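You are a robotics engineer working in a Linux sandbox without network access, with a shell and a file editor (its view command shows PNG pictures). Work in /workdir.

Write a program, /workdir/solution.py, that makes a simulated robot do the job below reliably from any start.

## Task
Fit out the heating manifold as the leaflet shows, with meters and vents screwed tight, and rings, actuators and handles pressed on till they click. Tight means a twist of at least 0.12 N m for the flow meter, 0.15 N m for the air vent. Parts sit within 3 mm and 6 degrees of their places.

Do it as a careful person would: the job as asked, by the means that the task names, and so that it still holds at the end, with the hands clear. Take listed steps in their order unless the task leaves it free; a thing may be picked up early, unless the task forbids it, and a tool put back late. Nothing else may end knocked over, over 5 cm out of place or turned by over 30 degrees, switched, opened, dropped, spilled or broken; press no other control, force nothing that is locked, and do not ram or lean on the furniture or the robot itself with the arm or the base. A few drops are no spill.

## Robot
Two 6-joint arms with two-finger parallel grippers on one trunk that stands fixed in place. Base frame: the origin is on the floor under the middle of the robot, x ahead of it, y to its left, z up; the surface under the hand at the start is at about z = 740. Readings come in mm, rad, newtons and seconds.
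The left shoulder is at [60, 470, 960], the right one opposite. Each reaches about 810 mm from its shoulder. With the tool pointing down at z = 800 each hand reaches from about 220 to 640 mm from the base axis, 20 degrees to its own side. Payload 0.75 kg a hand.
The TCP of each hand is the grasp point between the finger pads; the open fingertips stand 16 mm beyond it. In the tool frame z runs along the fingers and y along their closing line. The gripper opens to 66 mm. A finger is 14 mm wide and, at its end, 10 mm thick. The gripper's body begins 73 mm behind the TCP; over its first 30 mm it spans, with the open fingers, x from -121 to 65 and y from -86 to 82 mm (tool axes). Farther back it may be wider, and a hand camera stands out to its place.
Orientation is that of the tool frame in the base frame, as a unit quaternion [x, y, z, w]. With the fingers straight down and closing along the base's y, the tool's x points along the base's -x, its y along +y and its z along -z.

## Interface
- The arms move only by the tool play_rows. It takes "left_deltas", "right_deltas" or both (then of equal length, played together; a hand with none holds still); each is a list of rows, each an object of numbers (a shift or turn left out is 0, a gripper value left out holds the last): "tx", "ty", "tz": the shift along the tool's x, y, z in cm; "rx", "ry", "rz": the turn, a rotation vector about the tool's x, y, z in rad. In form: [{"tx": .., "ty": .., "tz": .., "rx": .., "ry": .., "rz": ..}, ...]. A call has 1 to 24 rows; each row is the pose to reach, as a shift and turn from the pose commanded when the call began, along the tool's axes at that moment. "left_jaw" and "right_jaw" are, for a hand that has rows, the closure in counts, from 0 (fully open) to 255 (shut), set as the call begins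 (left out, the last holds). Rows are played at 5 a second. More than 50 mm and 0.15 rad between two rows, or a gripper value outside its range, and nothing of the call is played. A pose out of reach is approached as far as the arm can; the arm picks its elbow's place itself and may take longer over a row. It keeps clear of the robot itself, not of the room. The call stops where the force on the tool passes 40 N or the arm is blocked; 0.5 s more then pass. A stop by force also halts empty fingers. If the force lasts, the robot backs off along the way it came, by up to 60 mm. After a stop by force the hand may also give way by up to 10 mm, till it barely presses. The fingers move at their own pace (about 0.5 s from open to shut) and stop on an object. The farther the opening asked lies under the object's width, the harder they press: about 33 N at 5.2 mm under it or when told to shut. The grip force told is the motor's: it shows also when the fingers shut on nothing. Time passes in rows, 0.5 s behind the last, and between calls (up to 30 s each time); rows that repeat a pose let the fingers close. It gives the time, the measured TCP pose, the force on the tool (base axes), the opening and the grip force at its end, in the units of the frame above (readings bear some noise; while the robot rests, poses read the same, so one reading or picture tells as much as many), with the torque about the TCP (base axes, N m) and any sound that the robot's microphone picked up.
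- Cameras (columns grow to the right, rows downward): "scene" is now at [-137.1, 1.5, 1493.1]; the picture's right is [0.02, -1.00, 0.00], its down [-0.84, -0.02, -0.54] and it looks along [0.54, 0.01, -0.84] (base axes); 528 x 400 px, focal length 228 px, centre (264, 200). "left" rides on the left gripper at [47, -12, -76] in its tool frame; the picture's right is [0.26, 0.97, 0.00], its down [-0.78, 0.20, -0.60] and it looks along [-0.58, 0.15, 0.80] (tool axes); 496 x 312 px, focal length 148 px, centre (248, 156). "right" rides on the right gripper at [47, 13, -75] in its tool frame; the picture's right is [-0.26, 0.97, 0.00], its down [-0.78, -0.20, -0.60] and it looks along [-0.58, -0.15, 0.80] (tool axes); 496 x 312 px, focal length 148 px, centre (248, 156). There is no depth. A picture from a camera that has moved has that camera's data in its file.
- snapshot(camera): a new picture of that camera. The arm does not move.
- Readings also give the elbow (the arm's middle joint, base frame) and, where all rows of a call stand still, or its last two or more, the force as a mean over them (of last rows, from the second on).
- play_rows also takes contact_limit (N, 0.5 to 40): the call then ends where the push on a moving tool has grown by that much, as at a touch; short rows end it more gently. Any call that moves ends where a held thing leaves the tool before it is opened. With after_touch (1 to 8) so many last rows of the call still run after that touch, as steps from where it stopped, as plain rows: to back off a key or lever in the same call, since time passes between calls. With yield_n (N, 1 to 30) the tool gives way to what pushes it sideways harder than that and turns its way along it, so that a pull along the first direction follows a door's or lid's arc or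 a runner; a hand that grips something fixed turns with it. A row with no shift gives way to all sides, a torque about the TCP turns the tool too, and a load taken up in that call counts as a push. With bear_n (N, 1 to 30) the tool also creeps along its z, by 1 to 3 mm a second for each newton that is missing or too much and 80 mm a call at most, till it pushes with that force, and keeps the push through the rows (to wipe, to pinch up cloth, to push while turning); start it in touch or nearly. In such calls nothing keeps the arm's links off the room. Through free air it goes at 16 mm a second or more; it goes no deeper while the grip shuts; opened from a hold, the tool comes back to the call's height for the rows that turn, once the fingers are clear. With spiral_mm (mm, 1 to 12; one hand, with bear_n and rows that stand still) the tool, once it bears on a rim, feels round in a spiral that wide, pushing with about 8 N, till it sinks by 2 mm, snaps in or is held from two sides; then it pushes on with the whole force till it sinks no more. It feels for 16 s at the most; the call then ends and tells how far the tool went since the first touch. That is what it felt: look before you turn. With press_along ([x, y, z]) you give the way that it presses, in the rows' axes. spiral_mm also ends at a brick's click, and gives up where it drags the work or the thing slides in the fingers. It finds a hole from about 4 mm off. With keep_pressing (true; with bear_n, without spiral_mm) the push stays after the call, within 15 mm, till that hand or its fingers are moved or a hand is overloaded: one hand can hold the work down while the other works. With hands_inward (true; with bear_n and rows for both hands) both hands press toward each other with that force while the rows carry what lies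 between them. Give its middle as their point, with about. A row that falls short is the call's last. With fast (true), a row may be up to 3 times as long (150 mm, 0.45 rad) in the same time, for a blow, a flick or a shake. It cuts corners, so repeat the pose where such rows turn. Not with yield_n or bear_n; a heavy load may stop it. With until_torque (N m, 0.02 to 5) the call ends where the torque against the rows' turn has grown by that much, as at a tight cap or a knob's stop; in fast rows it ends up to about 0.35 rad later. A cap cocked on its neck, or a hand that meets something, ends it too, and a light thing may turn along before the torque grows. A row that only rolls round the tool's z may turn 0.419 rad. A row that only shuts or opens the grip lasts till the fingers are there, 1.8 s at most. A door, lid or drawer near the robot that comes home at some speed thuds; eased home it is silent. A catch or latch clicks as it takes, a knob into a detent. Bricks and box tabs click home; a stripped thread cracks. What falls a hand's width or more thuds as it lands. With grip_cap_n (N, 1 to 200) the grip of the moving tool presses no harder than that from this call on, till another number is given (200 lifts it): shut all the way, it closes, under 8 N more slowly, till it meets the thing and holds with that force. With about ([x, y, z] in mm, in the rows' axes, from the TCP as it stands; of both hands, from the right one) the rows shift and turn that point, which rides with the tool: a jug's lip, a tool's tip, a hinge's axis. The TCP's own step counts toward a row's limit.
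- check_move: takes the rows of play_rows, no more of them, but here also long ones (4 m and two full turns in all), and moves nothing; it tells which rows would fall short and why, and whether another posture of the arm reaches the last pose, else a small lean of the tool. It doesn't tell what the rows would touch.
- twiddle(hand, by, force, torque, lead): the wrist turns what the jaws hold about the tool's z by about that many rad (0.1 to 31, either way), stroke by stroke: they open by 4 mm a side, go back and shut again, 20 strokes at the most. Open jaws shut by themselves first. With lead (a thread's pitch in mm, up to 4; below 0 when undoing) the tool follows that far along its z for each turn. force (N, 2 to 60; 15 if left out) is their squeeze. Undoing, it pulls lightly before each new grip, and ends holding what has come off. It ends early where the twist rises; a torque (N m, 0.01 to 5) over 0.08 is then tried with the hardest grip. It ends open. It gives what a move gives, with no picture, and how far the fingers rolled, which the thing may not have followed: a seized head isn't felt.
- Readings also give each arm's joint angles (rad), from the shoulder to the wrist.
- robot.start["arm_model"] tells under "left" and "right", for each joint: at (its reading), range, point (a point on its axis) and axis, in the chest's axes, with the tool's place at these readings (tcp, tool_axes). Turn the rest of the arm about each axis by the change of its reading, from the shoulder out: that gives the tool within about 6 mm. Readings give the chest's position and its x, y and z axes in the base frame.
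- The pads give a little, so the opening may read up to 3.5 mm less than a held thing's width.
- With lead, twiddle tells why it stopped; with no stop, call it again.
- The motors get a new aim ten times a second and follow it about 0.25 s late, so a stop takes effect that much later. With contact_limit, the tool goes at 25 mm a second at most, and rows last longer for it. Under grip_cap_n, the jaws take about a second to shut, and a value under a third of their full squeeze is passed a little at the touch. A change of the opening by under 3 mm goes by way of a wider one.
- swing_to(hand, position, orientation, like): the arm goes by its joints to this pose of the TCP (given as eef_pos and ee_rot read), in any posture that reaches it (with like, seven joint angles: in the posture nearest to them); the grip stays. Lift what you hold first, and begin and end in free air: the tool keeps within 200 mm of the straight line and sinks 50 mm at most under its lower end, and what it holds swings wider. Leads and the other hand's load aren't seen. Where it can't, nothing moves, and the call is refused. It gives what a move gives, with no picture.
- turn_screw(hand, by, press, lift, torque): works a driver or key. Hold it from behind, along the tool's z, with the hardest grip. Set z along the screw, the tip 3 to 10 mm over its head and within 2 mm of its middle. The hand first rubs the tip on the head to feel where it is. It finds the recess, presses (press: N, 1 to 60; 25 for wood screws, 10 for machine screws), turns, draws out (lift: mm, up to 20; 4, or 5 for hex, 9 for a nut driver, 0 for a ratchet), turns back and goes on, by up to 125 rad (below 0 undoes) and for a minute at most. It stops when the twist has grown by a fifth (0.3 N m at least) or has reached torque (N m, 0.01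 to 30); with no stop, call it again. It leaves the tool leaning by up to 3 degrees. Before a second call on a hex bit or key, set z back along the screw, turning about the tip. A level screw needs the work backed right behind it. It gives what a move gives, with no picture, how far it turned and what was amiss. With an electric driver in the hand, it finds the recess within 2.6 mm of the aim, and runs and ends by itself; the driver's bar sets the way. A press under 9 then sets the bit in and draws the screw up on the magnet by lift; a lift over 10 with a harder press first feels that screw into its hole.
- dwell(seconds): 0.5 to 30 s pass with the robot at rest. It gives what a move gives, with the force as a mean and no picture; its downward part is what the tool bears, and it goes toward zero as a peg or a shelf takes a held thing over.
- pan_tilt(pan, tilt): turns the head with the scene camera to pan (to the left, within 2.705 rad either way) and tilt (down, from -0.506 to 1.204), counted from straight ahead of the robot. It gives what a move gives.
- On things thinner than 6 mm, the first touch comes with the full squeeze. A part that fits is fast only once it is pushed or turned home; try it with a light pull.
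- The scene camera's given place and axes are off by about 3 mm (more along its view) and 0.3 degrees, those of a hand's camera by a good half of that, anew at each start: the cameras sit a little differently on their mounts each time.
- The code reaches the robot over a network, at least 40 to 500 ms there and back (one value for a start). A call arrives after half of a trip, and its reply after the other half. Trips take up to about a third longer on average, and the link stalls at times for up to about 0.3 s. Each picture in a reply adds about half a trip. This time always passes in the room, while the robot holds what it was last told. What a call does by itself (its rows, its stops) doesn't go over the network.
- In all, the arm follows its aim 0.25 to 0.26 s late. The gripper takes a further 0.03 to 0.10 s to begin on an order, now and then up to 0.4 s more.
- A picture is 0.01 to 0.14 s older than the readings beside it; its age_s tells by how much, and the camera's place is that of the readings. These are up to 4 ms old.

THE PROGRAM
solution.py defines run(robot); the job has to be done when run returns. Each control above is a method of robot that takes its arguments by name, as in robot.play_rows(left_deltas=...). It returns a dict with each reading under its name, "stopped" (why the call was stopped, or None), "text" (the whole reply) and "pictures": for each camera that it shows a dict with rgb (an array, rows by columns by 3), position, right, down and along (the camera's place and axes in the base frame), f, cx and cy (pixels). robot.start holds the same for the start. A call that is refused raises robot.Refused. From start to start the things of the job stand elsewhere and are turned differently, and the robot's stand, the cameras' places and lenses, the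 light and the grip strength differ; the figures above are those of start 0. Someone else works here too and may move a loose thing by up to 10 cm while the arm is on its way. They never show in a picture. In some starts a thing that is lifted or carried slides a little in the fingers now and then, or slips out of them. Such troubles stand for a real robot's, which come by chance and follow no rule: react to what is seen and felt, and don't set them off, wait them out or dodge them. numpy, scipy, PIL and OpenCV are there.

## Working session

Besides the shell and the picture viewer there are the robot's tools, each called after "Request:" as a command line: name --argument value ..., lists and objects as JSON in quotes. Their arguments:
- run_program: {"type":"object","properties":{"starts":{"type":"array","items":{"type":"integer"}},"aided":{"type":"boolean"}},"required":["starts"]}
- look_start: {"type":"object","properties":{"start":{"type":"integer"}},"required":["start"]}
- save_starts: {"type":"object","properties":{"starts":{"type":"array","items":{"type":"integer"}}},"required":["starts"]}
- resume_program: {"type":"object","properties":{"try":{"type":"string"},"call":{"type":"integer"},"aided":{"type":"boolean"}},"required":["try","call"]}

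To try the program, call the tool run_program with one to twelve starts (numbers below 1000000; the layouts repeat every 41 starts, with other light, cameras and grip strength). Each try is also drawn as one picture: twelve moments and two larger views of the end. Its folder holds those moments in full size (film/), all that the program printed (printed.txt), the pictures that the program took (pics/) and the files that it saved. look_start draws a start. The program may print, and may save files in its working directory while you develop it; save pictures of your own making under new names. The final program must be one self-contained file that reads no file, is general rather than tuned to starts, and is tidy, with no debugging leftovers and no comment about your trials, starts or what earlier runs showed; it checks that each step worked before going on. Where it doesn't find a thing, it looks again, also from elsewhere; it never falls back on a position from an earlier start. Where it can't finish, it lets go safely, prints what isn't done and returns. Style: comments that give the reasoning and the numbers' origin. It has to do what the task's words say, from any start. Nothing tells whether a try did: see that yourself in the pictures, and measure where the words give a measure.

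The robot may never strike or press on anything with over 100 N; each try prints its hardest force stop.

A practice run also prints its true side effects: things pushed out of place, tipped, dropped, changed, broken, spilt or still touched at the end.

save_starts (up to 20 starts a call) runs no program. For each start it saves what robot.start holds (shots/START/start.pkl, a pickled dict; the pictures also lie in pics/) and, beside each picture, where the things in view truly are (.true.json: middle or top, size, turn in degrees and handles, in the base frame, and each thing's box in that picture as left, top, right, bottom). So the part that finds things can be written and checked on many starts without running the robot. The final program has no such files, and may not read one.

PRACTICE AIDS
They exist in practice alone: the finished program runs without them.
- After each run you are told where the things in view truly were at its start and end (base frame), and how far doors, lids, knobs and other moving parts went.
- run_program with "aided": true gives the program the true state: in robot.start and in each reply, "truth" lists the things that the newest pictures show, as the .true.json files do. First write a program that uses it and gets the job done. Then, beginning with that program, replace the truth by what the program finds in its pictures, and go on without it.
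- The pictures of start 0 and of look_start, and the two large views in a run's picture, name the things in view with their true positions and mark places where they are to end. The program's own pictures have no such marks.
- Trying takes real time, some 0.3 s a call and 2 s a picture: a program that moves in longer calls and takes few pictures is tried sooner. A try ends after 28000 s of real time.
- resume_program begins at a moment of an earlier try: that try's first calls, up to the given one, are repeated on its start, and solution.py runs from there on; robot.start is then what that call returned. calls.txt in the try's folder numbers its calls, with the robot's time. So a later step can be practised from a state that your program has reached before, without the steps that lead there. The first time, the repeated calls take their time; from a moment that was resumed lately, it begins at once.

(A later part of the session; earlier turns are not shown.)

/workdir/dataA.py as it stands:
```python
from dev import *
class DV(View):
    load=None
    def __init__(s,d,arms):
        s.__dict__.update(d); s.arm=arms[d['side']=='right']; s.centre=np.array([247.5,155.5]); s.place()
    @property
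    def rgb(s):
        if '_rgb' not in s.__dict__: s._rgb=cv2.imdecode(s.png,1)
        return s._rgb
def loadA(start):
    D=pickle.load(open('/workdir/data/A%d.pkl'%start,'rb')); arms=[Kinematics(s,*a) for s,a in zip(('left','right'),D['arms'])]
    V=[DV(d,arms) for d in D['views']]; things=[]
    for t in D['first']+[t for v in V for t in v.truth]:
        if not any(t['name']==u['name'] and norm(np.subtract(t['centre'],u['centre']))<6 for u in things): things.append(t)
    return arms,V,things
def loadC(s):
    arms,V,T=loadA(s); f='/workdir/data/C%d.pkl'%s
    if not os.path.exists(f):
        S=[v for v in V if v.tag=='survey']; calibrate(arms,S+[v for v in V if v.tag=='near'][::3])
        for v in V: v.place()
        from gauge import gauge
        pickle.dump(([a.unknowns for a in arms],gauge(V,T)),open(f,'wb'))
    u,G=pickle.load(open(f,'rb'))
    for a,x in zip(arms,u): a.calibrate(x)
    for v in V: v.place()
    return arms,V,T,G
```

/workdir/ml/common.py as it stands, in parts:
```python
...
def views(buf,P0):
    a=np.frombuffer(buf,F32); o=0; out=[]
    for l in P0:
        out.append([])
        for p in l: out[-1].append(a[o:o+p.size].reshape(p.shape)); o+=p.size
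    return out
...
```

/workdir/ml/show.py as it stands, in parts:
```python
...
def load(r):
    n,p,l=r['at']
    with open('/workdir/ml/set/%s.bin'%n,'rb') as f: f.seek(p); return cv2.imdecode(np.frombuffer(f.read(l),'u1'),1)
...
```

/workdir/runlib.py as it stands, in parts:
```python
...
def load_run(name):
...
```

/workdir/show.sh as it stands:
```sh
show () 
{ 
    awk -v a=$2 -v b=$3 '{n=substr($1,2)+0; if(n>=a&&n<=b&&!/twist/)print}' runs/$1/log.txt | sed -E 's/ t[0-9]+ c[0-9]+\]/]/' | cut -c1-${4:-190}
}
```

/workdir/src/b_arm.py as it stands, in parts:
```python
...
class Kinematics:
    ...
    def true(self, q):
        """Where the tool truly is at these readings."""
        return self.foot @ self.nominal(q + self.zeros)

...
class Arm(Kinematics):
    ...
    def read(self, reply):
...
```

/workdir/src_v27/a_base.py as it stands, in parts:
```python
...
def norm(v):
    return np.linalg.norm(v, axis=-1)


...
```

```bash
cd /workdir; ls runs | sed 's/_start.*//' | uniq -c | tail -12 | tr '\n' ' '; echo; sed -n '1300,1301p' runs/031_start136/calls.log | cut -c1-700; cat runlib.py | head -60; cat dev.py | head -50
```

```text
      8 020       1 021       1 022       1 023       1 024       8 025       4 026       8 027       5 028       3 029       3 030      12 031 
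1300 2429.9 play_rows {'left_deltas': 7, 'left_jaw': 255} 37.6 26.5 [495.1, -78.3, 820.6] [336.0, -501.7, 1060.0] [-5.9, 10.0, 1.4] [0.6, 0.6, -0.4] 
1301 2432.1 play_rows {'left_deltas': 7, 'left_jaw': 255} 37.6 26.5 [489.5, -76.9, 826.9] [336.0, -501.7, 1060.0] [4.1, -4.0, -0.9] [1.0, -0.2, -0.5] 
import os; os.environ['OMP_NUM_THREADS']=os.environ['OPENBLAS_NUM_THREADS']='1'
from dataA import *
from vis import *
from i_job import *
import glob
NAMES=['flow meter','lock ring','valve insert','valve actuator','air vent','dial thermometer','blue wing handle','red wing handle','inlet cap']
def load_run(name):
    p='/workdir/runs/%s/'%name; arms=[Kinematics(s,a[0],a[1]) for s,a in zip(('left','right'),pickle.load(open(p+'cal.pkl','rb')))]
    for a,c in zip(arms,pickle.load(open(p+'cal.pkl','rb'))): a.calibrate(c[2])
    V=[]
    with open(p+'views.pkl','rb') as f:
        while True:
            try: V.append(DV(pickle.load(f),arms))
            except EOFError: break
    return arms,V
def outline(w,kind,P,col=(255,0,255)):
    for sol in apply(P,kind.solids): cv2.polylines(w.rgb,[cv2.convexHull(np.round(w.project(sol)[0]*16).astype('i'))],True,col,1,cv2.LINE_AA,4)
def text(im,s,y=12): cv2.putText(im,s,(2,y),0,.42,(0,255,255),1); return im
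class Off(Job):
    def __init__(s,name,call):
        p='/workdir/runs/%s/ck/'%name; n=max(int(f[:-4]) for f in os.listdir(p) if int(f[:-4])<=call); st=pickle.load(open(p+'%d.pkl'%n,'rb')); s.call=n
        sc=s.scene=Scene(); s.arms=[]
        for side,(sh,m,u,c,k,j,pk) in zip(('left','right'),st['arms']): a=Kinematics(side,sh,m); a.calibrate(u); a.side,a.q,a.load,a.opening=side,c,None,66; a.tool=a.true(c); s.arms.append(a)
        for t,(f,d) in zip(sc.seats,st['seats']): t.filled,t.done=f,d
        for f,(x,w) in zip((sc.manifold,sc.board),st['fix']): f.state,f.weight=x,w
        sc.table_edge=st['edge']; sc.located=True
        for d in st['things']: t=Thing.__new__(Thing); t.__dict__.update(d); t.scene=sc; t.kind=KINDS[t.mark] if t.mark<PORT else None; sc.things.append(t)
        s.planner=Planner(sc,s.arms)
def plan_image(sc,c,th=None,half=75,size=300):
    H=Heights(sc.solids([th])); k=(np.array(c[:2])-H.CORNER).astype(int); im=np.clip((H.plans[0][k[0]-half:k[0]+half,k[1]-half:k[1]+half]/10-740)*2.5+40,0,255).astype('u1'); im=cv2.cvtColor(cv2.resize(im,(size,size),interpolation=0),cv2.COLOR_GRAY2RGB)
    if th:
        for sol in apply(th.pose,th.kind.solids): cv2.polylines(im,[cv2.convexHull(np.round((sol[:,:2]-c[:2]+half)[:,::-1]*size/2/half).astype('i'))],True,(255,0,255),1)
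    return im[::-1,::-1].copy()
def near_views(V,c,n,lo=0,hi=1e9):
    W=[v for v in V if lo<=v.call<=hi and v.shows(c,400) and not v.hides(c)]
    return sorted(W,key=lambda v:norm(v.eye-c))[:n]
def why(P,sc,th):
    kind=th.kind; H=Heights(sc.solids([th])); g=P.any_grasp[kind]; F=frames_of(kind,th.pose); T=(F[:,None]@g['tool']).reshape(-1,4,4); W=np.tile(g['span'],len(F))
    m=(-T[:,2,2]>np.cos(58*DEG))&(np.abs(T[:,2,1])<.7); T,W=T[m],W[m]; r=np.any([a.reaches(T) for a in P.arms],0); b=H.gap(apply(T,BODY),3)>6; f=H.gap(finger_points(T,W),0)>1.2
    return 'lean %d reach %d body %d fingers %d reach+body %d reach+fingers %d body+fingers %d all %d'%(m.sum(),r.sum(),b.sum(),f.sum(),(r&b).sum(),(r&f).sum(),(b&f).sum(),(r&b&f).sum())
import sys; sys.path.insert(0,'/workdir/src')
import pickle,time,os
from c_calib import *
np.set_printoptions(linewidth=220,suppress=True,precision=2)
def log(*a):
    with open('log.txt','a') as f: print(*a,file=f)
def extra(r): return ' '.join(l for l in r['text'].split('\n') if not l.startswith(('left_','right_','left j','right j','clock','chest','head','truth')))[:400]
class Rec:
    """logs calls"""
    def __init__(s,robot): s._r=robot; s.start=robot.start; s.Refused=robot.Refused; s.n=0; s.truth=robot.start.get('truth'); s.last=robot.start
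    def __getattr__(s,k):
        f=getattr(s._r,k)
        def g(**kw):
            r=f(**kw); s.n+=1
            if 'truth' in r: s.truth=r['truth']
            if 'clock' in r: s.last=r
            with open('calls.log','a') as fl:
                o={a:(len(b) if a.endswith('deltas') else b) for a,b in kw.items() if a not in('position','orientation','like')}
                print(s.n,r.get('clock'),k,o,*((r['left_width'],r['right_width'],r['left_eef_pos'],r['right_eef_pos'],r['left_ft_force'],r['right_ft_force'],extra(r)) if 'clock' in r else ()),file=fl)
            return r
        return g
def park(arm):
    arm.swing(arm.joints(pointing_down([330,-500*arm.sign,1060])))
def survey_poses(arm,n,seed=0,z=(940,1000)):
    rng=np.random.default_rng(seed); out=[]
    while len(out)<n:
        p=np.array([rng.uniform(300,600),rng.uniform(-450,100) if arm.sign>0 else rng.uniform(-50,400),rng.uniform(*z)])
        az=np.arctan2(p[1]-arm.shoulder[1],p[0]-60); t=rng.uniform(0,.45); a=rng.uniform(0,2*np.pi)
        T=pointing_down(p,az+rng.uniform(-2.3,2.3),(t*np.cos(a),t*np.sin(a)))
        if arm.reaches(T): out.append(T)
    q=arm.joints(np.array(out)); return q[np.argsort(q[:,5])]
def startup(robot,n=16,dwell=True):
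    arms=[Arm(robot,'left'),Arm(robot,'right')]; V=[]
    park(arms[1])
    for a in arms:
        for q in survey_poses(a,n):
            a.swing(q)
            if dwell: a.read(robot.dwell(seconds=0.5))
            V.append(a.look())
        park(a)
    t=time.time(); log('calib',calibrate(arms,V),time.time()-t,[a.unknowns/CALIBRATION_SPREAD for a in arms])
    return arms,V
def vdict(v,**k): return dict(rgb=v.rgb,camera=v.camera,tool=v.tool,f=v.f,side=v.arm.side,opening=v.opening,q=v.q,**k)
class PV(View):
    load=None
    def __init__(s,d): s.__dict__.update(d); s.eye=s.camera[:3,3]; s.centre=np.array([247.5,155.5])
def save_cal(arms,name='cal.pkl'): pickle.dump([(a.shoulder,a.mount,a.unknowns) for a in arms],open(name,'wb'))
def load_cal(robot,name):
    arms=[]
    for side,(sh,m,u) in zip(('left','right'),pickle.load(open(name,'rb'))):
```

```bash
cd /workdir; cat runs/031_*/calls.log | awk '{ $1="";$2=""; print }' | sed -E 's/.*\] \[[^]]*\] \[[^]]*\] \[[^]]*\] ?//' | grep -v "^ *snapshot" | sed -E 's/[-0-9.]+/N/g' | cut -c1-220 | sort | uniq -c | sort -rn | head -40; grep -m3 -i "out of reach" runs/031_start134/calls.log | cut -c1-600
```

```text
  12215 
   1263 stops so far: N, the hardest at N N
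    209 stops so far: N
     47 right hand out of reach, approached as far as the arm can: row N (row N: joint N at its end (N is at the shoulder); short by N mm and N rad)
     47 heard: snap
     45 stopped in row N (right hand): the torque grew by the amount asked; the commanded pose is now the measured one
     22 right hand out of reach, approached as far as the arm can: row N (row N: the arm is stretched; short by N mm and N rad)
     18 right hand out of reach, approached as far as the arm can: row N (row N: the arm would meet the other arm; short by N mm and N rad)
     11 the right tool went since the first touch: [N, N, N] stopped in row N (right hand): it sank and bears again, or is held from two sides; the commanded pose is now the measured one
      9 the right tool went since the first touch: [N, N, N] heard: snap stopped in row N (right hand): it sank and bears again, or is held from two sides; the commanded pose is now the measured one
      8 heard: snap stops so far: N, the hardest at N N
      5 the left tool went since the first touch: [N, N, N]
      4 the right tool went since the first touch: [N, N, N]
      4 stops so far: N, the hardest at N N stopped in row N (right hand): the torque grew by the amount asked; the commanded pose is now the measured one
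      3 the left tool went since the first touch: [N, N, N] stopped in row N (left hand): it sank and bears again, or is held from two sides; the commanded pose is now the measured one
      2 stops so far: N, the hardest at N N stopped in row N (right hand): the force on the tool passed its limit at N N (the readings are from after the stop); the commanded pose is now the measured one
      2 stops so far: N stopped in row N (left hand): the arm was blocked (hand on something outside); the commanded pose is now the measured one
      2 left hand out of reach, approached as far as the arm can: row N (row N: the arm is stretched; short by N mm and N rad)
      1 the right tool went since the first touch: [N, N, N] stops so far: N, the hardest at N N
      1 the right tool went since the first touch: [N, N, N] stops so far: N stopped in row N (right hand): it sank and bears again, or is held from two sides; the commanded pose is now the measured one
      1 the left tool went since the first touch: [N, N, N] stops so far: N, the hardest at N N stopped in row N (left hand): it sank and bears again, or is held from two sides; the commanded pose is now the measured one
      1 the left tool went since the first touch: [N, N, N] stops so far: N stopped in row N (left hand): the arm was blocked; the commanded pose is now the measured one
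      1 stops so far: N, the hardest at N N stopped in row N (left hand): the held thing left the tool; the commanded pose is now the measured one
      1 right hand out of reach, approached as far as the arm can: row N (row N: joint N, N at its end (N is at the shoulder); short by N mm and N rad)
      1 left hand out of reach, approached as far as the arm can: row N (row N: joint N at its end (N is at the shoulder); short by N mm and N rad) the left tool went since the first touch: [N, N, N] stops so far: N, the hardest
      1 left hand out of reach, approached as far as the arm can: row N (row N: joint N at its end (N is at the shoulder); short by N mm and N rad) the left tool went since the first touch: [N, N, N] stops so far: N
      1 left hand out of reach, approached as far as the arm can: row N (row N: joint N at its end (N is at the shoulder); short by N mm and N rad) the left tool went since the first touch: [N, N, N] stopped in row N (left hand)
      1 left hand out of reach, approached as far as the arm can: row N (row N: joint N at its end (N is at the shoulder); short by N mm and N rad) the left tool went since the first touch: [N, N, N]
      1 left hand out of reach, approached as far as the arm can: row N (row N: joint N at its end (N is at the shoulder); short by N mm and N rad) stops so far: N, the hardest at N N
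      1 left hand out of reach, approached as far as the arm can: row N (row N: joint N at its end (N is at the shoulder); short by N mm and N rad) stops so far: N
      1 left hand out of reach, approached as far as the arm can: row N (row N: joint N at its end (N is at the shoulder); short by N mm and N rad)
      1 heard: thud stopped in row N (right hand): the held thing left the tool; the commanded pose is now the measured one
      1 heard: thud
      1 heard: pop
2068 5044.6 play_rows {'right_deltas': 20, 'right_jaw': 0} 65.7 65.9 [326.8, 497.6, 1060.6] [577.3, -173.7, 900.6] [2.0, -0.3, 0.9] [-0.9, -0.4, 0.7] right hand out of reach, approached as far as the arm can: row 1 (row 1: the arm is stretched; short by 5.0 mm and 0.0 rad)
2074 5061.5 play_rows {'right_deltas': 23, 'right_jaw': 0} 65.7 65.9 [327.8, 494.9, 1061.0] [578.0, -175.5, 900.1] [3.2, 0.7, 0.4] [-1.2, -0.9, 0.9] right hand out of reach, approached as far as the arm can: row 1 (row 1: the arm is stretched; short by 45.0 mm and 0.105 rad)
2075 5062.8 play_rows {'right_deltas': 8, 'right_jaw': 0} 65.7 65.9 [327.6, 494.9, 1060.9] [575.1, -167.6, 899.4] [2.0, 0.4, 0.8] [-0.3, 0.0, 1.2] right hand out of reach, approached as far as the arm can: row 2 (row 2: the arm is stretched; short by 13.0 mm and 0.105 rad)
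```

```bash
cd /workdir; for s in 134 135 225; do n=$(grep -m1 -n "out of reach" runs/031_start$s/calls.log | cut -d: -f1); echo == $s $n; sed -n "$((n-3)),$((n+1))p" runs/031_start$s/calls.log | cut -c1-330; . ./show.sh; show 031_start$s $((n-8)) $((n+3)) 150; done; python - <<'E'
import pickle
d=pickle.load(open('/workdir/shots/100/start.pkl','rb')) if __import__('os').path.exists('/workdir/shots/100/start.pkl') else None
if d: print(d['arm_model']['right']['range'])
E
ls shots | head -3
```

```text
== 134 2068
2065 None snapshot {'camera': 'right'}
2066 5042.9 play_rows {'right_deltas': 7, 'right_jaw': 0} 65.7 65.9 [326.9, 497.6, 1060.6] [576.5, -174.3, 897.4] [1.5, 0.0, 1.0] [-1.9, -1.9, 0.2] 
2067 None snapshot {'camera': 'right'}
2068 5044.6 play_rows {'right_deltas': 20, 'right_jaw': 0} 65.7 65.9 [326.8, 497.6, 1060.6] [577.3, -173.7, 900.6] [2.0, -0.3, 0.9] [-0.9, -0.4, 0.7] right hand out of reach, approached as far as the arm can: row 1 (row 1: the arm is stretched; short by 5.0 mm and 0.0 rad)
2069 5050.0 play_rows {'left_deltas': 23, 'left_jaw': 0} 65.7 65.9 [381.1, 166.8, 909.9] [577.2, -173.8, 900.7] [-3.2, 2.8, 0.1] [-0.8, -0.5, 0.8] 
== 135 1265
1262 None snapshot {'camera': 'left'}
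1263 2381.5 play_rows {'left_deltas': 7, 'left_jaw': 0} 65.9 65.8 [584.4, 77.6, 878.5] [332.2, -495.9, 1060.0] [0.6, -0.4, 0.8] [2.3, -0.9, 0.3] 
1264 None snapshot {'camera': 'left'}
1265 2382.7 play_rows {'left_deltas': 22, 'left_jaw': 0} 65.9 65.8 [584.4, 77.7, 878.1] [332.1, -495.9, 1060.0] [-0.7, -0.3, 1.0] [1.3, -0.8, 0.6] left hand out of reach, approached as far as the arm can: row 1 (row 1: the arm is stretched; short by 11.0 mm and 0.017 rad)
1266 None snapshot {'camera': 'left'}
[1266 p240] row 1 steps farther than a row can; nothing moved
[1268 p241] row 1 steps farther than a row can; nothing moved
== 225 546
543 990.5 play_rows {'left_deltas': 3, 'left_jaw': 255} 21.9 65.4 [353.0, -77.1, 790.6] [326.0, -499.5, 1063.3] [3.9, -7.1, -1.2] [0.2, -0.9, 0.4] 
544 991.5 play_rows {'left_deltas': 1, 'left_jaw': 97} 40.8 65.4 [352.9, -77.1, 790.8] [326.0, -499.5, 1063.3] [2.5, -2.6, -0.2] [-0.1, 0.5, 0.2] 
545 993.4 play_rows {'left_deltas': 6, 'left_jaw': 97} 40.8 65.4 [357.2, -81.7, 873.8] [325.9, -499.5, 1063.3] [-0.1, 0.3, -0.5] [-0.4, 0.3, -0.6] 
546 994.9 play_rows {'left_deltas': 23, 'left_jaw': 97} 40.8 65.4 [357.7, -83.0, 879.7] [325.9, -499.5, 1063.3] [-0.2, 1.3, 0.6] [1.0, -0.1, -0.1] left hand out of reach, approached as far as the arm can: row 1 (row 1: the arm is stretched; short by 3.0 mm and 0.0 rad)
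547 996.7 play_rows {'left_deltas': 6, 'left_jaw': 97} 40.8 65.4 [352.6, 8.2, 848.4] [325.9, -499.5, 1063.3] [1.9, -4.8, -1.1] [-0.6, -0.4, 1.0] 
[543 p90]    release w 21.9 slid [-5.3  5.5] 9.5 true-est [-5.6  4.7  6.2] tilt 9 0
[545 p90] valve insert on the blue bar at 0: the right arm goes for the valve insert at [360. -74. 770.]
0
1
10
```

```bash
cd /workdir; cat > t66.py <<'E'
from runlib import *
for name,calls in (('031_start134',(2065,2067,2076,2080)),('031_start135',(1262,1264,1266)),('031_start225',(540,548,550,552))):
    arms,V=load_run(name)
    for v in V:
        if min(calls)<=v.call<=max(calls): print(name,v.call,v.q.round(3))
import pickle
d=pickle.load(open('/workdir/shots/0/start.pkl','rb')); print(np.array(d['arm_model']['right']['range']).round(3).tolist())
qs=[]
for name in glob.glob('runs/031_*'):
    arms,V=load_run(name[5:]); qs+=[v.q for v in V]
qs=np.array(qs); print(np.sort(qs[:,2])[:60].round(2))
E
python t66.py; tail -n 2 ml/f2.log
```

```text
031_start134 2065 [ 0.7   1.01  0.52 -0.03  1.29  1.66]
031_start134 2067 [ 0.53  1.11  0.26 -0.02  1.74  1.67]
031_start134 2071 [ 0.92  0.49  1.51 -0.01  1.14 -1.73]
031_start134 2076 [ 0.54  1.14  0.21 -0.02  1.76  1.6 ]
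031_start134 2079 [ 0.32  0.54  1.25 -0.07  1.3   3.06]
031_start135 1262 [0.44 0.88 0.82 0.03 1.16 2.67]
031_start135 1264 [0.63 1.14 0.3  0.04 1.4  2.67]
031_start135 1266 [0.63 1.14 0.3  0.04 1.4  2.67]
031_start225 540 [ 1.07  0.8   0.99  0.01  1.08 -0.19]
031_start225 549 [ 0.82  0.53  1.41 -0.02  1.21  0.02]
031_start225 551 [ 0.84  0.52  1.41 -0.02  1.21  0.03]
[[-3.054, 3.054], [-1.815, 1.222], [0.0, 0.0], [0.035, 3.107], [-3.054, 3.054], [-1.833, 2.199], [-3.054, 3.054]]
[0.21 0.22 0.23 0.23 0.23 0.23 0.23 0.23 0.24 0.24 0.24 0.24 0.24 0.25 0.25 0.25 0.25 0.25 0.26 0.26 0.27 0.29 0.29 0.29 0.3  0.3  0.3  0.3  0.3  0.31 0.31 0.31 0.31 0.31 0.31 0.31 0.31 0.31 0.31 0.31 0.31 0.31 0.31
 0.31 0.31 0.31 0.31 0.33 0.33 0.34 0.34 0.34 0.34 0.35 0.35 0.37 0.4  0.4  0.4  0.4 ]
23000 4132 fn 0.014 fp 0.026 |R 0.52 1.1% 1.9 0.8 |S 0.55 1.3% 2.1 1.3 |H 0.49 1.0% 2.0 0.9 |HR 0.56 1.0% 1.9 0.7 |M 0.51 1.5%  VAL |R 0.62 1.4% 2.2 1.0 |S 0.56 1.5% 2.3 1.4 |H 0.57 1.4% 2.5 1.2 |HR 0.79 1.6% 2.4 0.9 |M 0.54 1.9%
24000 4262 fn 0.013 fp 0.022 |R 0.51 1.1% 1.8 0.8 |S 0.53 1.2% 2.1 1.3 |H 0.48 1.0% 2.0 0.9 |HR 0.54 1.1% 1.7 0.8 |M 0.51 1.5%  VAL |R 0.60 1.3% 2.4 0.9 |S 0.54 1.4% 2.2 1.2 |H 0.56 1.3% 2.6 1.2 |HR 0.70 1.3% 2.5 0.8 |M 0.52 1.9%
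```

```bash
cd /workdir; cat ed.py; cat ml/real.py; cat ml/build.py; cat t65.py | head -30
```

```text
def sub(f,a,b,n=1):
    s=open(f).read(); assert s.count(a)==n,(f,a,s.count(a)); open(f,'w').write(s.replace(a,b))
def between(f,a,b,new):
    s=open(f).read(); assert s.count(a)==1,(f,a,s.count(a)); i=s.index(a); j=s.index(b,i); open(f,'w').write(s[:i]+new+s[j:])
A,B,C,D,E,F,G,H,I=('/workdir/src/%s.py'%n for n in('a_base','b_arm','c_calib','d_kit','e_net','f_scene','g_plan','h_work','i_job'))
"""labels for the real pictures of a run (name) or of a collection (number): truth, evened out by a bundle fit"""
import os; os.environ['OMP_NUM_THREADS']=os.environ['OPENBLAS_NUM_THREADS']='1'
import sys; sys.path.insert(0,'/workdir')
import runlib; from runlib import *
import scipy.sparse as sp, scipy.sparse.linalg as spl
from types import SimpleNamespace as NS
cv2.setNumThreads(1); E=Eyes(); SE=leaflet_steps(); P2=lambda s:pose([s[0],s[1],740],turn(s[2]*EZ))
skew=lambda v:np.array([[0,-v[2],v[1]],[v[2],0,-v[0]],[-v[1],v[0],0]])
def get(name):
    if name.isdigit():
        arms,V,T,G=loadC(int(name)); B=G@pose(np.array([t for t in T if t['name']=='manifold kit board'][0]['centre'])*[1,1,0]+[-.5,0,740]); M=B@pose([0,-437,0],turn(-np.pi/2*EZ))
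        st=lambda F:np.array([*F[:2,3],np.arctan2(F[1,0],F[0,0])])
        for v in V: v.truth=T; v.held=None; v.M=st(M); v.full=True
        return V,st(B),G
    arms,V=load_run(name); V=[v for v in V if v.truth is not None]; L=[i for i,v in enumerate(V) if v.tag=='near']
    for i,v in enumerate(V): v.M=V[min(max(i+1,L[0]),len(V)-1)].manifold.copy(); v.full=False
    B=V[L[0]].boardstate; b=next(t for v in V for t in v.truth if t['name']=='manifold kit board')
    return V,B,P2(B)@inverse(pose([b['centre'][0]-.5,b['centre'][1],740]))
def same(t,u): return t['name']==u['name'] and norm(np.subtract(t['centre'],u['centre']))<1.8 and abs(t['tilt']-u['tilt'])<2.5 and (t['tilt']<3 and 'handle' not in t['name'] or abs((t['yaw']-u['yaw']+180)%360-180)<4)
def held_pose(v,t,G,last):
    k,gr,est=v.held; c=apply(inverse(v.tool)@G,[t['centre']])[0]; ph=np.arange(-180,180,.5)*DEG; R=turn(ph[:,None]*EY)@gr[:3,:3]; tilt=np.arccos(np.clip((v.tool[:3,:3]@R)[:,2,2],-1,1))/DEG
    e=np.abs(tilt-t['tilt']) if k!=1 else np.minimum(np.abs(tilt-t['tilt']),np.abs(180-tilt-t['tilt']))
    if e.min()>5 or abs(c[1]-gr[1,3])>3: return None
    if e[360]<2.6: i=np.argmin((e/.7)**2+(ph/DEG/1.5)**2)
    else:
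        C=[i for i in range(720) if e[i]<=e[i-1] and e[i]<e[(i+1)%720] and e[i]<e.min()+1 and (k!=1 or abs(ph[i])<1.6)]
        if not C: return None
        W=[v.tool@pose(c,R[i]) for i in C]; S=E.refine(v,[Sighting(k,w[:3,3],w[:3,2],w[:3,1]) for w in W],3)
        i=C[np.argmin([angle(s.axis,w[:3,2])/DEG/6+.3*s.blur+norm(s.middle-w[:3,3])/4 for s,w in zip(S,W)])]
    p=np.array([c[0],gr[1,3]*.7+c[1]*.3,c[2]])
    if norm(c-gr[:3,3])<2.2: p[[0,2]]=.55*p[[0,2]]+.45*gr[[0,2],3]
    return pose(p,R[i])
def resolve(V,k,c,t):
    tilt,yaw=t['tilt']*DEG,t['yaw']*DEG; W=sorted([v for v in V if v.shows(c,400) and not v.hides(c)],key=lambda v:norm(v.eye-c))[:8]; S=[]
    if k in(6,7): starts=[(R@EZ,R@heading(np.array(yaw))) for R in [turn(heading(np.array(yaw+np.pi/2*j))*tilt) for j in range(4)]]
    else: starts=[(heading(a)*np.sin(tilt)+EZ*np.cos(tilt),EY) for a in np.arange(8)*np.pi/4]
    fold=lambda a:min(a,np.pi-a) if k==1 else a
    for v in W:
        r=[s for s in E.refine(v,[Sighting(k,c,a,w) for a,w in starts],2) if norm(np.cross(s.middle-c,unit(c-v.eye)))<5 and abs(fold(angle(s.axis,EZ))-fold(tilt))<.45]
        if r: S.append(E.refine(v,[min(r,key=lambda s:s.blur)],1)[0])
    if not S or (len(S)<2 and tilt>1.3): return None
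    th=Thing.__new__(Thing); th.mark=k; th.kind=KINDS[k]; th.sightings=S; th.wing=EY; th.fuse_axes()
    a=unit(th.axis*[1,1,0]+1e-9)*np.sin(fold(tilt))+EZ*np.cos(fold(tilt)); err=[min(angle(s.axis,a),angle(-s.axis,a) if k==1 else 9) for s in S]
    return tool_pose(c,a,th.wing if k in(6,7) else np.cross(EZ,a))[:3,:3] if np.mean(np.array(err)<.3)>.55 else None
def label(name):
    V,B,G=get(name); ST=[]; other=[]
    for i,v in enumerate(V):
        v.parts=[]; v.hand=None
        for t in v.truth:
            if t['name'] not in NAMES:
                if ('pack' in t['name'] or t['name']=='manifold leaflet') and not any(same(t,u) for u in other): other.append(t)
                continue
            k=NAMES.index(t['name']); c=apply(G,[t['centre']])[0]
            if v.held and v.held[0]==k and norm(c-(v.tool@v.held[1])[:3,3])<32: v.hand=t; continue
            s=next((s for s in ST if same(s.t,t)),None)
            if not s: s=NS(t=t,k=k,seen=[],cs=[],R=None,seat=None); ST.append(s)
            s.seen.append(i); s.cs.append(t['centre'])
        if v.held: v.load=NS(kind=KINDS[v.held[0]],pose=v.held[2])
    for s in ST:
        s.c0=np.mean(s.cs,0); s.c=apply(G,[s.c0])[0]; t=s.t; W=[V[i] for i in s.seen]; M=P2(W[len(W)//2].M); l=apply(inverse(M),[s.c])[0]
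        s.seat=next((q for q in SE if q.kind.index==s.k and norm((l-q.middle)[:2])<6 and -3<l[2]-q.middle[2]<8 and (abs(t['tilt']-90)<3 if s.k==8 else min(t['tilt'],180-t['tilt'])<3)),None)
        if s.seat and s.k==8 and abs(l[0]-s.seat.middle[0])>3.5: s.seat=None
        if s.seat: s.dz=0 if abs(s.c0[2]-740-s.seat.middle[2])<1.1 else s.c0[2]-740-s.seat.middle[2]
        if t['tilt']<=2 or t['tilt']>=178:
            s.R=G[:3,:3]@turn([0,0,t['yaw']*DEG-np.pi/2])@turn([np.pi*(t['tilt']>90),0,0]); s.flat=next((z+KINDS[s.k].length/2 for z in(740,754) if abs(s.c0[2]-KINDS[s.k].length/2-z)<.9),None)
        else: s.flat=None; s.R=None if s.seat else resolve(W,s.k,s.c,t)
    for i,v in enumerate(V):
        v.doubtful=[]
        for s in ST:
            if i in s.seen or s.seen[0]<i<s.seen[-1] or (i<s.seen[0] and V[s.seen[0]].tag=='survey' and s.seen[0]<40): v.parts.append(s)
            elif s.seen[-1]<i and s.seat and s.dz==0 and not any(u.seat is s.seat and u.seen[0]>s.seen[0] and u.seen[0]<=i for u in ST) and not any(u.seat is s.seat for u in v.parts): v.parts.append(s)
            elif len(v.truth)>=16 and not any(u.k==s.k and min(i,s.seen[-1])<u.seen[0]<=max(i,s.seen[0]) and u is not s for u in ST) and not(v.held and v.held[0]==s.k): v.doubtful.append(s)
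        keep=[]
        for s in sorted(v.parts,key=lambda s:(i not in s.seen,-s.seen[0])):
            if not any(u.k==s.k and (norm(u.c-s.c)<12 or s.seat and u.seat is s.seat) for u in keep): keep.append(s)
        v.parts=keep
    # the bundle: gauge 3, board 3, per view camera 6 + manifold 3, per state 3
    nV=len(V); oV,oS=6,6+9*nV; N=oS+3*len(ST); idx={id(s):j for j,s in enumerate(ST)}; blocks=[]
    def add(terms,r,L,robust=False): blocks.append((np.concatenate([np.arange(o,o+J.shape[1]) for o,J in terms]),L@np.hstack([J for o,J in terms]),L@r,robust))
    I3=np.eye(3); C0=np.array([450,-100,0.]); plane=lambda p,c:np.column_stack([EX,EY,np.cross(EZ,p-c)]); D=lambda *sd:np.diag(1/np.array(sd,float))
    add([(0,I3)],np.zeros(3),D(5,5,.02)); add([(3,I3)],np.zeros(3),D(5,5,.02))
    for j,s in enumerate(ST):
        if s.flat: s.c[2]=s.flat
        add([(oS+3*j,I3),(0,-plane(s.c,C0))],np.zeros(3),D(.55,.55,.05 if s.flat else .4))
    for i,v in enumerate(V):
        o=oV+9*i; M=P2(v.M); add([(o,np.eye(6))],np.zeros(6),D(.003,.003,.003,.35,.35,.35)); add([(o+6,I3)],np.zeros(3),D(9,9,.05))
        fixed={(s.seat.name,tuple(s.t['centre'][:2])) for s in v.parts if s.seat and i in s.seen}|{('M',tuple(t['centre'])) for t in v.truth if t['name']=='heating manifold'}
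        if i:
            moved=any(dict(known).get(a,b)!=b for a,b in fixed); touched=not v.full and any('bear_n' in CALLS.get(n,'') or 'until_torque' in CALLS.get(n,'') for n in range(V[i-1].call,v.call))
            w=2 if moved or norm((v.M-V[i-1].M)[:2])>1.5 else .4 if touched else .02 if v.full else .1; d=V[i-1].M-v.M; add([(o+6,I3),(o-3,-I3)],d,D(w,w,w/120))
        known=dict(known if i else {},**dict(fixed)); G_=[]
        for s in v.parts:
            if s.seat:
                T=M@s.seat.local; p=T[:3,3]+s.dz*EZ
                if s.k not in(1,2): G_.append((s.k,p,T[:3,:3] if s.k not in(6,7) else s.R,(o+6,plane(p,M[:3,3]))))
                if i in s.seen: add([(o+6,plane(p,M[:3,3])[:2]),(0,-plane(p,C0)[:2])],(s.c-p)[:2],D(1.2,1.2),True)
            elif s.R is not None: G_.append((s.k,s.c,s.R,(oS+3*idx[id(s)],I3)))
        for mark,l in MANIFOLD_MARKS:
            p=apply(M,[l])[0]
            if not any(norm((s.c-p)[:2])<14 and s.c[2]>p[2]-20 for s in v.parts): G_.append((mark,p,M[:3,:3]@swing(EZ,EX) if mark in(INLET,PLUG) else I3,(o+6,plane(p,M[:3,3]))))
        for mark,l in BOARD_MARKS: p=(P2(B)@l)[:3,3]; G_.append((mark,p,I3,(3,plane(p,P2(B)[:3,3]))))
        G_=[g for g in G_ if g[2] is not None and v.shows(g[1],340) and not v.hides(g[1])]
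        for g,s in zip(G_,E.refine(v,[Sighting(k,p,R[:,2],R[:,1]) for k,p,R,_ in G_],2)):
            if s.seen>.7: add([g[3],(o,np.hstack([skew(g[1]-v.eye),-I3]))],s.middle-g[1],np.linalg.cholesky(s.weight).T,True)
    rows=np.concatenate([np.repeat(np.arange(len(b[2]))+r0,len(b[0])) for b,r0 in zip(blocks,np.cumsum([0]+[len(b[2]) for b in blocks]))])
    A=sp.csr_matrix((np.concatenate([b[1].ravel() for b in blocks]),(rows,np.concatenate([np.tile(b[0],len(b[2])) for b in blocks]))),(rows.max()+1,N)); r=np.concatenate([b[2] for b in blocks]); grp=np.repeat(np.arange(len(blocks)),[len(b[2]) for b in blocks]); rob=np.array([b[3] for b in blocks]); x=np.zeros(N)
    for it in range(6):
        e=np.bincount(grp,(A@x-r)**2); w=np.where(rob,1/(1+e/(30 if it<2 else 6)),1)[grp]; x=spl.spsolve((A.T@sp.diags(w)@A).tocsc(),A.T@(w*r))
    G=pose(C0+[x[0],x[1],0],turn(x[2]*EZ))@pose(-C0)@G; B=P2(B+x[3:6]); out=[]; last=None
    for i,v in enumerate(V):
        o=oV+9*i; fix=pose(v.eye+x[o+3:o+6],turn(x[o:o+3]))@pose(-v.eye); M=P2(v.M+x[o+6:o+9]); parts=[]; hand=None
        if v.held:
            v.tool=fix@v.tool; v.camera=fix@v.camera; v.eye=v.camera[:3,3]; fix=np.eye(4); h=v.hand and held_pose(v,v.hand,G,last)
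            hand=(v.held[0],v.tool@h,2) if h is not None else (v.held[0],pose(apply(G,[v.hand['centre']])[0],(v.tool@v.held[2])[:3,:3]),1) if v.hand else (v.held[0],v.tool@v.held[2],0)
        for s in v.parts+v.doubtful:
            j=idx[id(s)]; T=shifted(M@s.seat.local,s.dz*EZ) if s.seat else pose(s.c+x[oS+3*j:oS+3*j+3],s.R if s.R is not None else turn([s.t['tilt']*DEG,0,0]))
            if s.seat and s.k in(6,7): T[:3,:3]=s.R
            parts.append((s.k,T,0 if s in v.doubtful else 2 if s.seat or s.R is not None else 1))
        out.append(dict(camera=fix@v.camera,tool=fix@v.tool,M=M,parts=parts,hand=hand))
    e=np.bincount(grp,(A@x-r)**2)[rob]; cams=x[oV:oS].reshape(-1,9)
    print(name,len(V),'states',len(ST),'unresolved',[(s.k,s.t['tilt'],len(s.seen)) for s in ST if s.R is None and not s.seat and len(s.seen)>1],'chi %.1f out %.2f'%(np.median(e),np.mean(e>20)),'cam sd',(cams[:,:6].std(0)*[57,57,57,1,1,1]).round(2),'hand',np.bincount([o['hand'][2] for o in out if o['hand']]+[2]),flush=True)
    pickle.dump(dict(views=out,B=B,G=G,other=other),open('/workdir/data/L%s.pkl'%name,'wb'))
if __name__=='__main__':
    for name in sys.argv[1:]:
        CALLS={} if name.isdigit() else {int(l.split()[0]):l for l in open('/workdir/runs/%s/calls.log'%name)}
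        label(name)
"""training sets from the labels of real.py: python build.py names..."""
from gen import *
import real
from e_net import Eyes
E=real.E
def ml(k,P): return P@pose(np.zeros(3),turn(np.pi/2*EZ)) if k in(6,7) else P
SITES=seats()
def hard(v,rows):
    out=[]
    for s in E.propose(v):
        if s.mark in(9,10,11,12,13,14): continue
        same=rows[(rows[:,0]==s.mark)]; z=unit(s.middle-v.eye); d=same[:,1:4]-v.eye
        if not(len(same) and (norm(d-(d@z)[:,None]*z)<(22 if s.mark<9 else 60)).any()): out.append([s.mark,*s.middle,*s.axis,*s.wing,s.evidence])
    return np.array(out,F32).reshape(-1,11)
def make(name):
    V=real.get(name)[0]; A=pickle.load(open('/workdir/data/L%s.pkl'%name,'rb')); rng=np.random.default_rng(int(time.time())); G=A['G']; B=A['B']@pose([0,0,-740]); out=[]; seen=[]; full=name.isdigit(); nh=0
    for v,l in zip(V,A['views']):
        v.camera,v.tool=l['camera'],l['tool']; v.eye=v.camera[:3,3]; F=l['M']; solids=[]; used=set(); weak=[]
        # a run that went round in circles shows the same again and again
        key=(v.camera,len(l['parts']),l['hand'] is not None)
        if sum(a[1:]==key[1:] and apart(a[0],key[0])[0]<12 and apart(a[0],key[0])[1]<.12 for a in seen)>=(2 if l['hand'] else 1): continue
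        seen.append(key)
        for k,P,f in l['parts']+([l['hand']] if l['hand'] else []):
            P=ml(k,P); held=l['hand'] is not None and P is not None and norm(P[:3,3]-l['hand'][1][:3,3])<1e-6; m=apply(inverse(F),P[None,:3,3])[0]
            sat=[site for kk,site,c in SITES if kk==k and norm((m-c)[:2])<(12 if k==8 else 7) and -4<m[2]-c[2]<9 and not held]; used|=set(sat)
            odd=f==2 and not sat and (abs(P[2,2])<.99 or P[2,2]<0)
            a=lab(k,P[:3,3],P,f==2,w=.251 if f==0 else 3. if held else 2. if odd else 1.); solids.append((k,P,a))
        for t in A['other']:
            if 'pack' in t['name']: solids.append((None,None,lab(K['pack'],apply(G,[t['centre']])[0])))
            else:
                a=t['yaw']*DEG; e,b=heading(np.array(a)),heading(np.array(a+np.pi/2))
                for sg in(-1,1): solids.append((None,None,lab(K['corner'],apply(G,[np.array(t['centre'])*[1,1,0]+e*210*sg-b*96.5+740*EZ])[0],arrow=G[:3,:3]@e*-sg,w=.3)))
        for key,x,y in SLEEVES:
            L=size(key)[0]; solids.append((key,B@pose([x,y,754+L/2]),lab(K['sleeve'],apply(B,[[x,y,754+L]])[0])))
        for key,P,a in man_things(F): solids.append((key,P,a and lab(a[0],a[1],site=a[2])))
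        D,L=scene_depth(v,B,solids); rows=finish(v,D,L,used); H=hard(v,rows); nh+=len(H)
        def rec(rgb,rows,real_):
            rows[rows[:,11]==F32(.251),10]=np.minimum(rows[rows[:,11]==F32(.251),10],.2); r=record(v,rgb,rows,B); r.update(bar=F[:3,0],hard=H if real_ else H[:0],real=real_,leaf=any('leaflet' in t['name'] for t in A['other'])); out.append(r)
        rec(v.rgb,rows,True)
        near=v.tag=='near'
        for r in range((3 if near else 2) if full else 1): rec(*compose(v,D,L,B,F,solids,rng,hand=full,used=used),False)
        if full and near and v.opening<56 and abs(v.opening-45)>2:
            for r in range(5): rec(*compose(v,D,L,B,F,solids,rng,count=2*(r%2),mount=r%2),False)
        del v._rgb,v.soft
    store(('S' if full else 'R')+name,out); return len(V),len(out),nh
if __name__=='__main__':
    for s in sys.argv[1:]: t=time.time(); print(s,make(s),round(time.time()-t),flush=True)
"""how a true thing fares in the pictures: run kind x y lo hi"""
from runlib import *
cv2.setNumThreads(1); E=Eyes(); rows=[]
for spec in sys.argv[1:]:
    name,k,x,y,lo,hi=spec.split(','); k,x,y,lo,hi=map(int,(k,x,y,lo,hi)); name=glob.glob('runs/'+name.replace('_','_start'))[0][5:]
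    arms,V=load_run(name); V=[v for v in V if v.truth]; b=next(t for v in V for t in v.truth if t['name']=='manifold kit board'); v0=next(v for v in V if v.tag=='near'); B=v0.boardstate
    G=pose([B[0],B[1],740],turn(B[2]*EZ))@inverse(pose([b['centre'][0]-.5,b['centre'][1],740])); sc=Off(name,hi).scene
    t=min((t for v in V if lo<=v.call<=hi for t in v.truth if t['name']==NAMES[k]),key=lambda t:np.hypot(t['centre'][0]-x,t['centre'][1]-y)); c=apply(G,[t['centre']])[0]; print(name,t['centre'],t['tilt'],'->',c); ims=[]
    for v in sorted(near_views(V,c,7,lo,hi),key=lambda v:v.call):
        P=[p for p in E.propose(v) if p.mark<PORT and norm(np.cross(p.middle-c,unit(c-v.eye)))<14]; S=E.refine(v,P,3)
        print('  ',v.call,'d %d a %d'%(norm(v.eye-c),angle(c-v.eye,-EZ)/DEG),*['k%d ev %.1f seen %.2f %s t%d%s;'%(s.mark,s.evidence,s.seen,(s.middle-c).round().astype(int),angle(s.axis,EZ)/DEG,'' if sc.plausible(s) else ' IMPL') for s in S],'| had',[(int(m),round(float(bl),1)) for m,p,bl in v.things if norm(p[:3,3]-c)<20])
        q=v.project(c)[0].round().astype(int); im=cv2.copyMakeBorder(v.rgb,50,50,50,50,0)[q[1]:q[1]+100,q[0]:q[0]+100]; ims.append(text(cv2.resize(im,(200,200),interpolation=cv2.INTER_CUBIC),name[-3:]+' %d'%v.call))
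    rows.append(np.hstack(ims+[np.zeros((200,200,3),'u1')]*(7-len(ims))))
cv2.imwrite('o.png',np.vstack(rows)[...,::-1])
```

```bash
cd /workdir; cat > t67.py <<'E'
import pickle,numpy as np
np.set_printoptions(linewidth=200,suppress=True,precision=0)
R=[];odd=[]
for s in range(100,141):
    D=pickle.load(open('/workdir/data/A%d.pkl'%s,'rb')); T=D['first']+[t for v in D['views'] for t in v['truth']]
    b=next(t for t in T if t['name']=='manifold kit board'); l=next((t for t in T if t['name']=='manifold leaflet'),None)
    if l: R.append([s,*(np.array(l['centre'])-b['centre'])[:2],l['yaw'],*b['centre'][:2]])
    seen=[]
    for t in T:
        if t['name'] in ['flow meter','lock ring','valve insert','valve actuator','air vent','dial thermometer','blue wing handle','red wing handle','inlet cap'] and t['tilt']>4 and not any(u['name']==t['name'] and np.linalg.norm(np.subtract(u['centre'],t['centre']))<8 for u in seen): seen.append(t)
    odd+=[(t['name'].split()[-1],t['tilt']) for t in seen]
R=np.array(R); print(R.min(0),R.max(0),len(R)); print(np.percentile(R[:,1:4],[5,25,50,75,95],axis=0))
import collections
for k in sorted({o[0] for o in odd}): print(k,sorted(t for n,t in odd if n==k))
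E
python t67.py
```

```text
Traceback (most recent call last):
  File "/workdir/t67.py", line 5, in <module>
    D=pickle.load(open('/workdir/data/A%d.pkl'%s,'rb')); T=D['first']+[t for v in D['views'] for t in v['truth']]
                  ~~~~^^^^^^^^^^^^^^^^^^^^^^^^^^^^^^^^
FileNotFoundError: [Errno 2] No such file or directory: '/workdir/data/A126.pkl'
```

```bash
cd /workdir; ls data | tr '\n' ' ' | cut -c1-1500; echo; python - <<'E'
import re
s=open('/workdir/t67.py').read()
s=s.replace("    D=pickle.load(open('/workdir/data/A%d.pkl'%s,'rb')); T=D['first']+[t for v in D['views'] for t in v['truth']]","    import glob,json\n    T=[t for f in glob.glob('shots/%d/**/*.true.json'%s,recursive=True) for t in (lambda j:j['things'] if isinstance(j,dict) else j)(json.load(open(f)))]\n    try:\n        D=pickle.load(open('/workdir/data/A%d.pkl'%s,'rb')); T+=D['first']+[t for v in D['views'] for t in v['truth']]\n    except Exception: pass\n    for r in glob.glob('runs/031_start%d/views.pkl'%s):\n        f=open(r,'rb'); T+=[t for i in range(32) for t in pickle.load(f)['truth'] or []]\n    if not any(t['name']=='manifold kit board' for t in T): print('none',s); continue")
open('/workdir/t67.py','w').write(s)
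E
python t67.py
```

```text
A100.pkl A101.pkl A102.pkl A103.pkl A104.pkl A105.pkl A106.pkl A107.pkl A108.pkl A109.pkl A110.pkl A111.pkl A112.pkl A113.pkl A114.pkl A115.pkl A116.pkl A117.pkl A118.pkl A119.pkl A120.pkl A121.pkl A122.pkl A123.pkl A124.pkl A125.pkl C100.pkl C101.pkl C102.pkl C103.pkl C104.pkl C105.pkl C106.pkl C107.pkl C108.pkl C109.pkl C110.pkl C111.pkl C112.pkl C113.pkl C114.pkl C115.pkl C116.pkl C117.pkl C118.pkl C119.pkl C120.pkl C121.pkl C122.pkl C123.pkl C124.pkl C125.pkl L024_start104.pkl L025_start104.pkl L025_start107.pkl L025_start108.pkl L025_start110.pkl L025_start118.pkl L025_start120.pkl L025_start124.pkl L025_start125.pkl L026_start101.pkl L026_start103.pkl L026_start107.pkl L026_start121.pkl L027_start126.pkl L027_start127.pkl L027_start128.pkl L027_start129.pkl L027_start130.pkl L027_start131.pkl L027_start132.pkl L027_start133.pkl L100.pkl L101.pkl L102.pkl L103.pkl L104.pkl L105.pkl L106.pkl L107.pkl L108.pkl L109.pkl L110.pkl L111.pkl L112.pkl L113.pkl L114.pkl L115.pkl L116.pkl L117.pkl L118.pkl L119.pkl L120.pkl L121.pkl L122.pkl L123.pkl L124.pkl L125.pkl M100.pkl M101.pkl M102.pkl M103.pkl M104.pkl M105.pkl fixes.pkl 

none 126
none 127
none 128
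none 129
none 130
none 131
none 132
none 133
[ 100.  253. -336. -100.  402.   -5.] [ 140.  318. -179.  -80.  502.  195.] 33
[[ 257. -325.  -97.]
 [ 271. -275.  -92.]
 [ 285. -230.  -90.]
 [ 296. -218.  -88.]
 [ 310. -185.  -83.]]
actuator [90, 90, 90, 90, 90]
cap [25, 25, 25, 26, 27, 27, 28, 30, 34, 180, 180]
handle [17, 20, 21, 21, 21, 21, 23, 90, 90, 90, 90, 90, 90, 90, 90, 90, 90, 91]
insert [6, 6, 6, 81, 81, 81, 81, 81, 81, 81, 81, 81]
meter [6, 95, 95, 95, 95, 95, 95, 95, 96, 100]
ring [39, 40, 40, 40, 41, 41, 41, 45, 45, 48, 49]
thermometer [25, 55, 56, 56, 56, 56, 90, 180]
vent [85, 89, 89]
```

```bash
cd /workdir; grep -h -o "corner .*" runs/031_start*/log.txt | cut -c1-330; grep -h -m1 -o "board \[[^]]*\]" runs/031_start232/log.txt
```

```text
corner [([613.0, -224.0, 740.0], [-0.27, 0.87, 0.41]), ([679.0, 188.0, 740.0], [0.03, -0.96, 0.27]), ([602.0, 308.0, 740.0], [-0.69, 0.56, -0.46])]
corner [([659.0, -303.0, 740.0], [0.15, 0.99, 0.08]), ([663.0, 112.0, 740.0], [0.11, -0.95, 0.3])]
corner [([657.0, 126.0, 740.0], [0.88, -0.14, 0.46]), ([602.0, -290.0, 740.0], [0.15, 0.99, 0.06])]
corner [([631.0, 12.0, 740.0], [0.18, -0.94, 0.3]), ([657.0, -409.0, 740.0], [0.83, 0.47, 0.31]), ([637.0, -93.0, 740.0], [0.59, 0.66, 0.48])]
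corner [([607.0, 82.0, 740.0], [0.18, -0.98, 0.11]), ([607.0, -336.0, 740.0], [0.14, 0.98, 0.13])]
corner [([676.0, -395.0, 740.0], [0.57, 0.81, 0.11]), ([611.0, 21.0, 740.0], [0.99, 0.15, -0.04]), ([623.0, -59.0, 740.0], [0.92, 0.05, 0.39]), ([632.0, -152.0, 740.0], [0.01, 0.8, 0.6])]
corner [([674.0, -288.0, 740.0], [0.19, 0.98, -0.09]), ([666.0, 134.0, 740.0], [-0.01, -0.98, 0.18]), ([665.0, 78.0, 740.0], [0.7, -0.45, 0.56])]
corner [([561.0, -382.0, 740.0], [0.2, 0.97, -0.13]), ([598.0, 41.0, 740.0], [0.92, -0.08, 0.39]), ([503.0, -286.0, 740.0], [-0.87, 0.03, -0.49])]
corner [([676.0, 31.0, 740.0], [-0.21, -0.93, 0.32]), ([655.0, -388.0, 740.0], [0.35, 0.92, 0.17])]
corner [([609.0, 124.0, 740.0], [-0.19, -0.76, 0.62]), ([613.0, -295.0, 740.0], [0.1, 0.99, -0.04])]
corner [([678.0, -387.0, 740.0], [0.54, 0.83, -0.16]), ([658.0, 35.0, 740.0], [0.18, -0.91, 0.37]), ([664.0, -79.0, 740.0], [0.71, 0.58, 0.39]), ([664.0, -207.0, 740.0], [0.59, -0.68, 0.44]), ([666.0, -138.0, 740.0], [0.27, 0.79, 0.55])]
corner [([660.0, -94.0, 740.0], [0.79, -0.2, 0.57]), ([623.0, -516.0, 740.0], [0.53, 0.78, -0.33])]
board [455.2    3.8    0.02]
```

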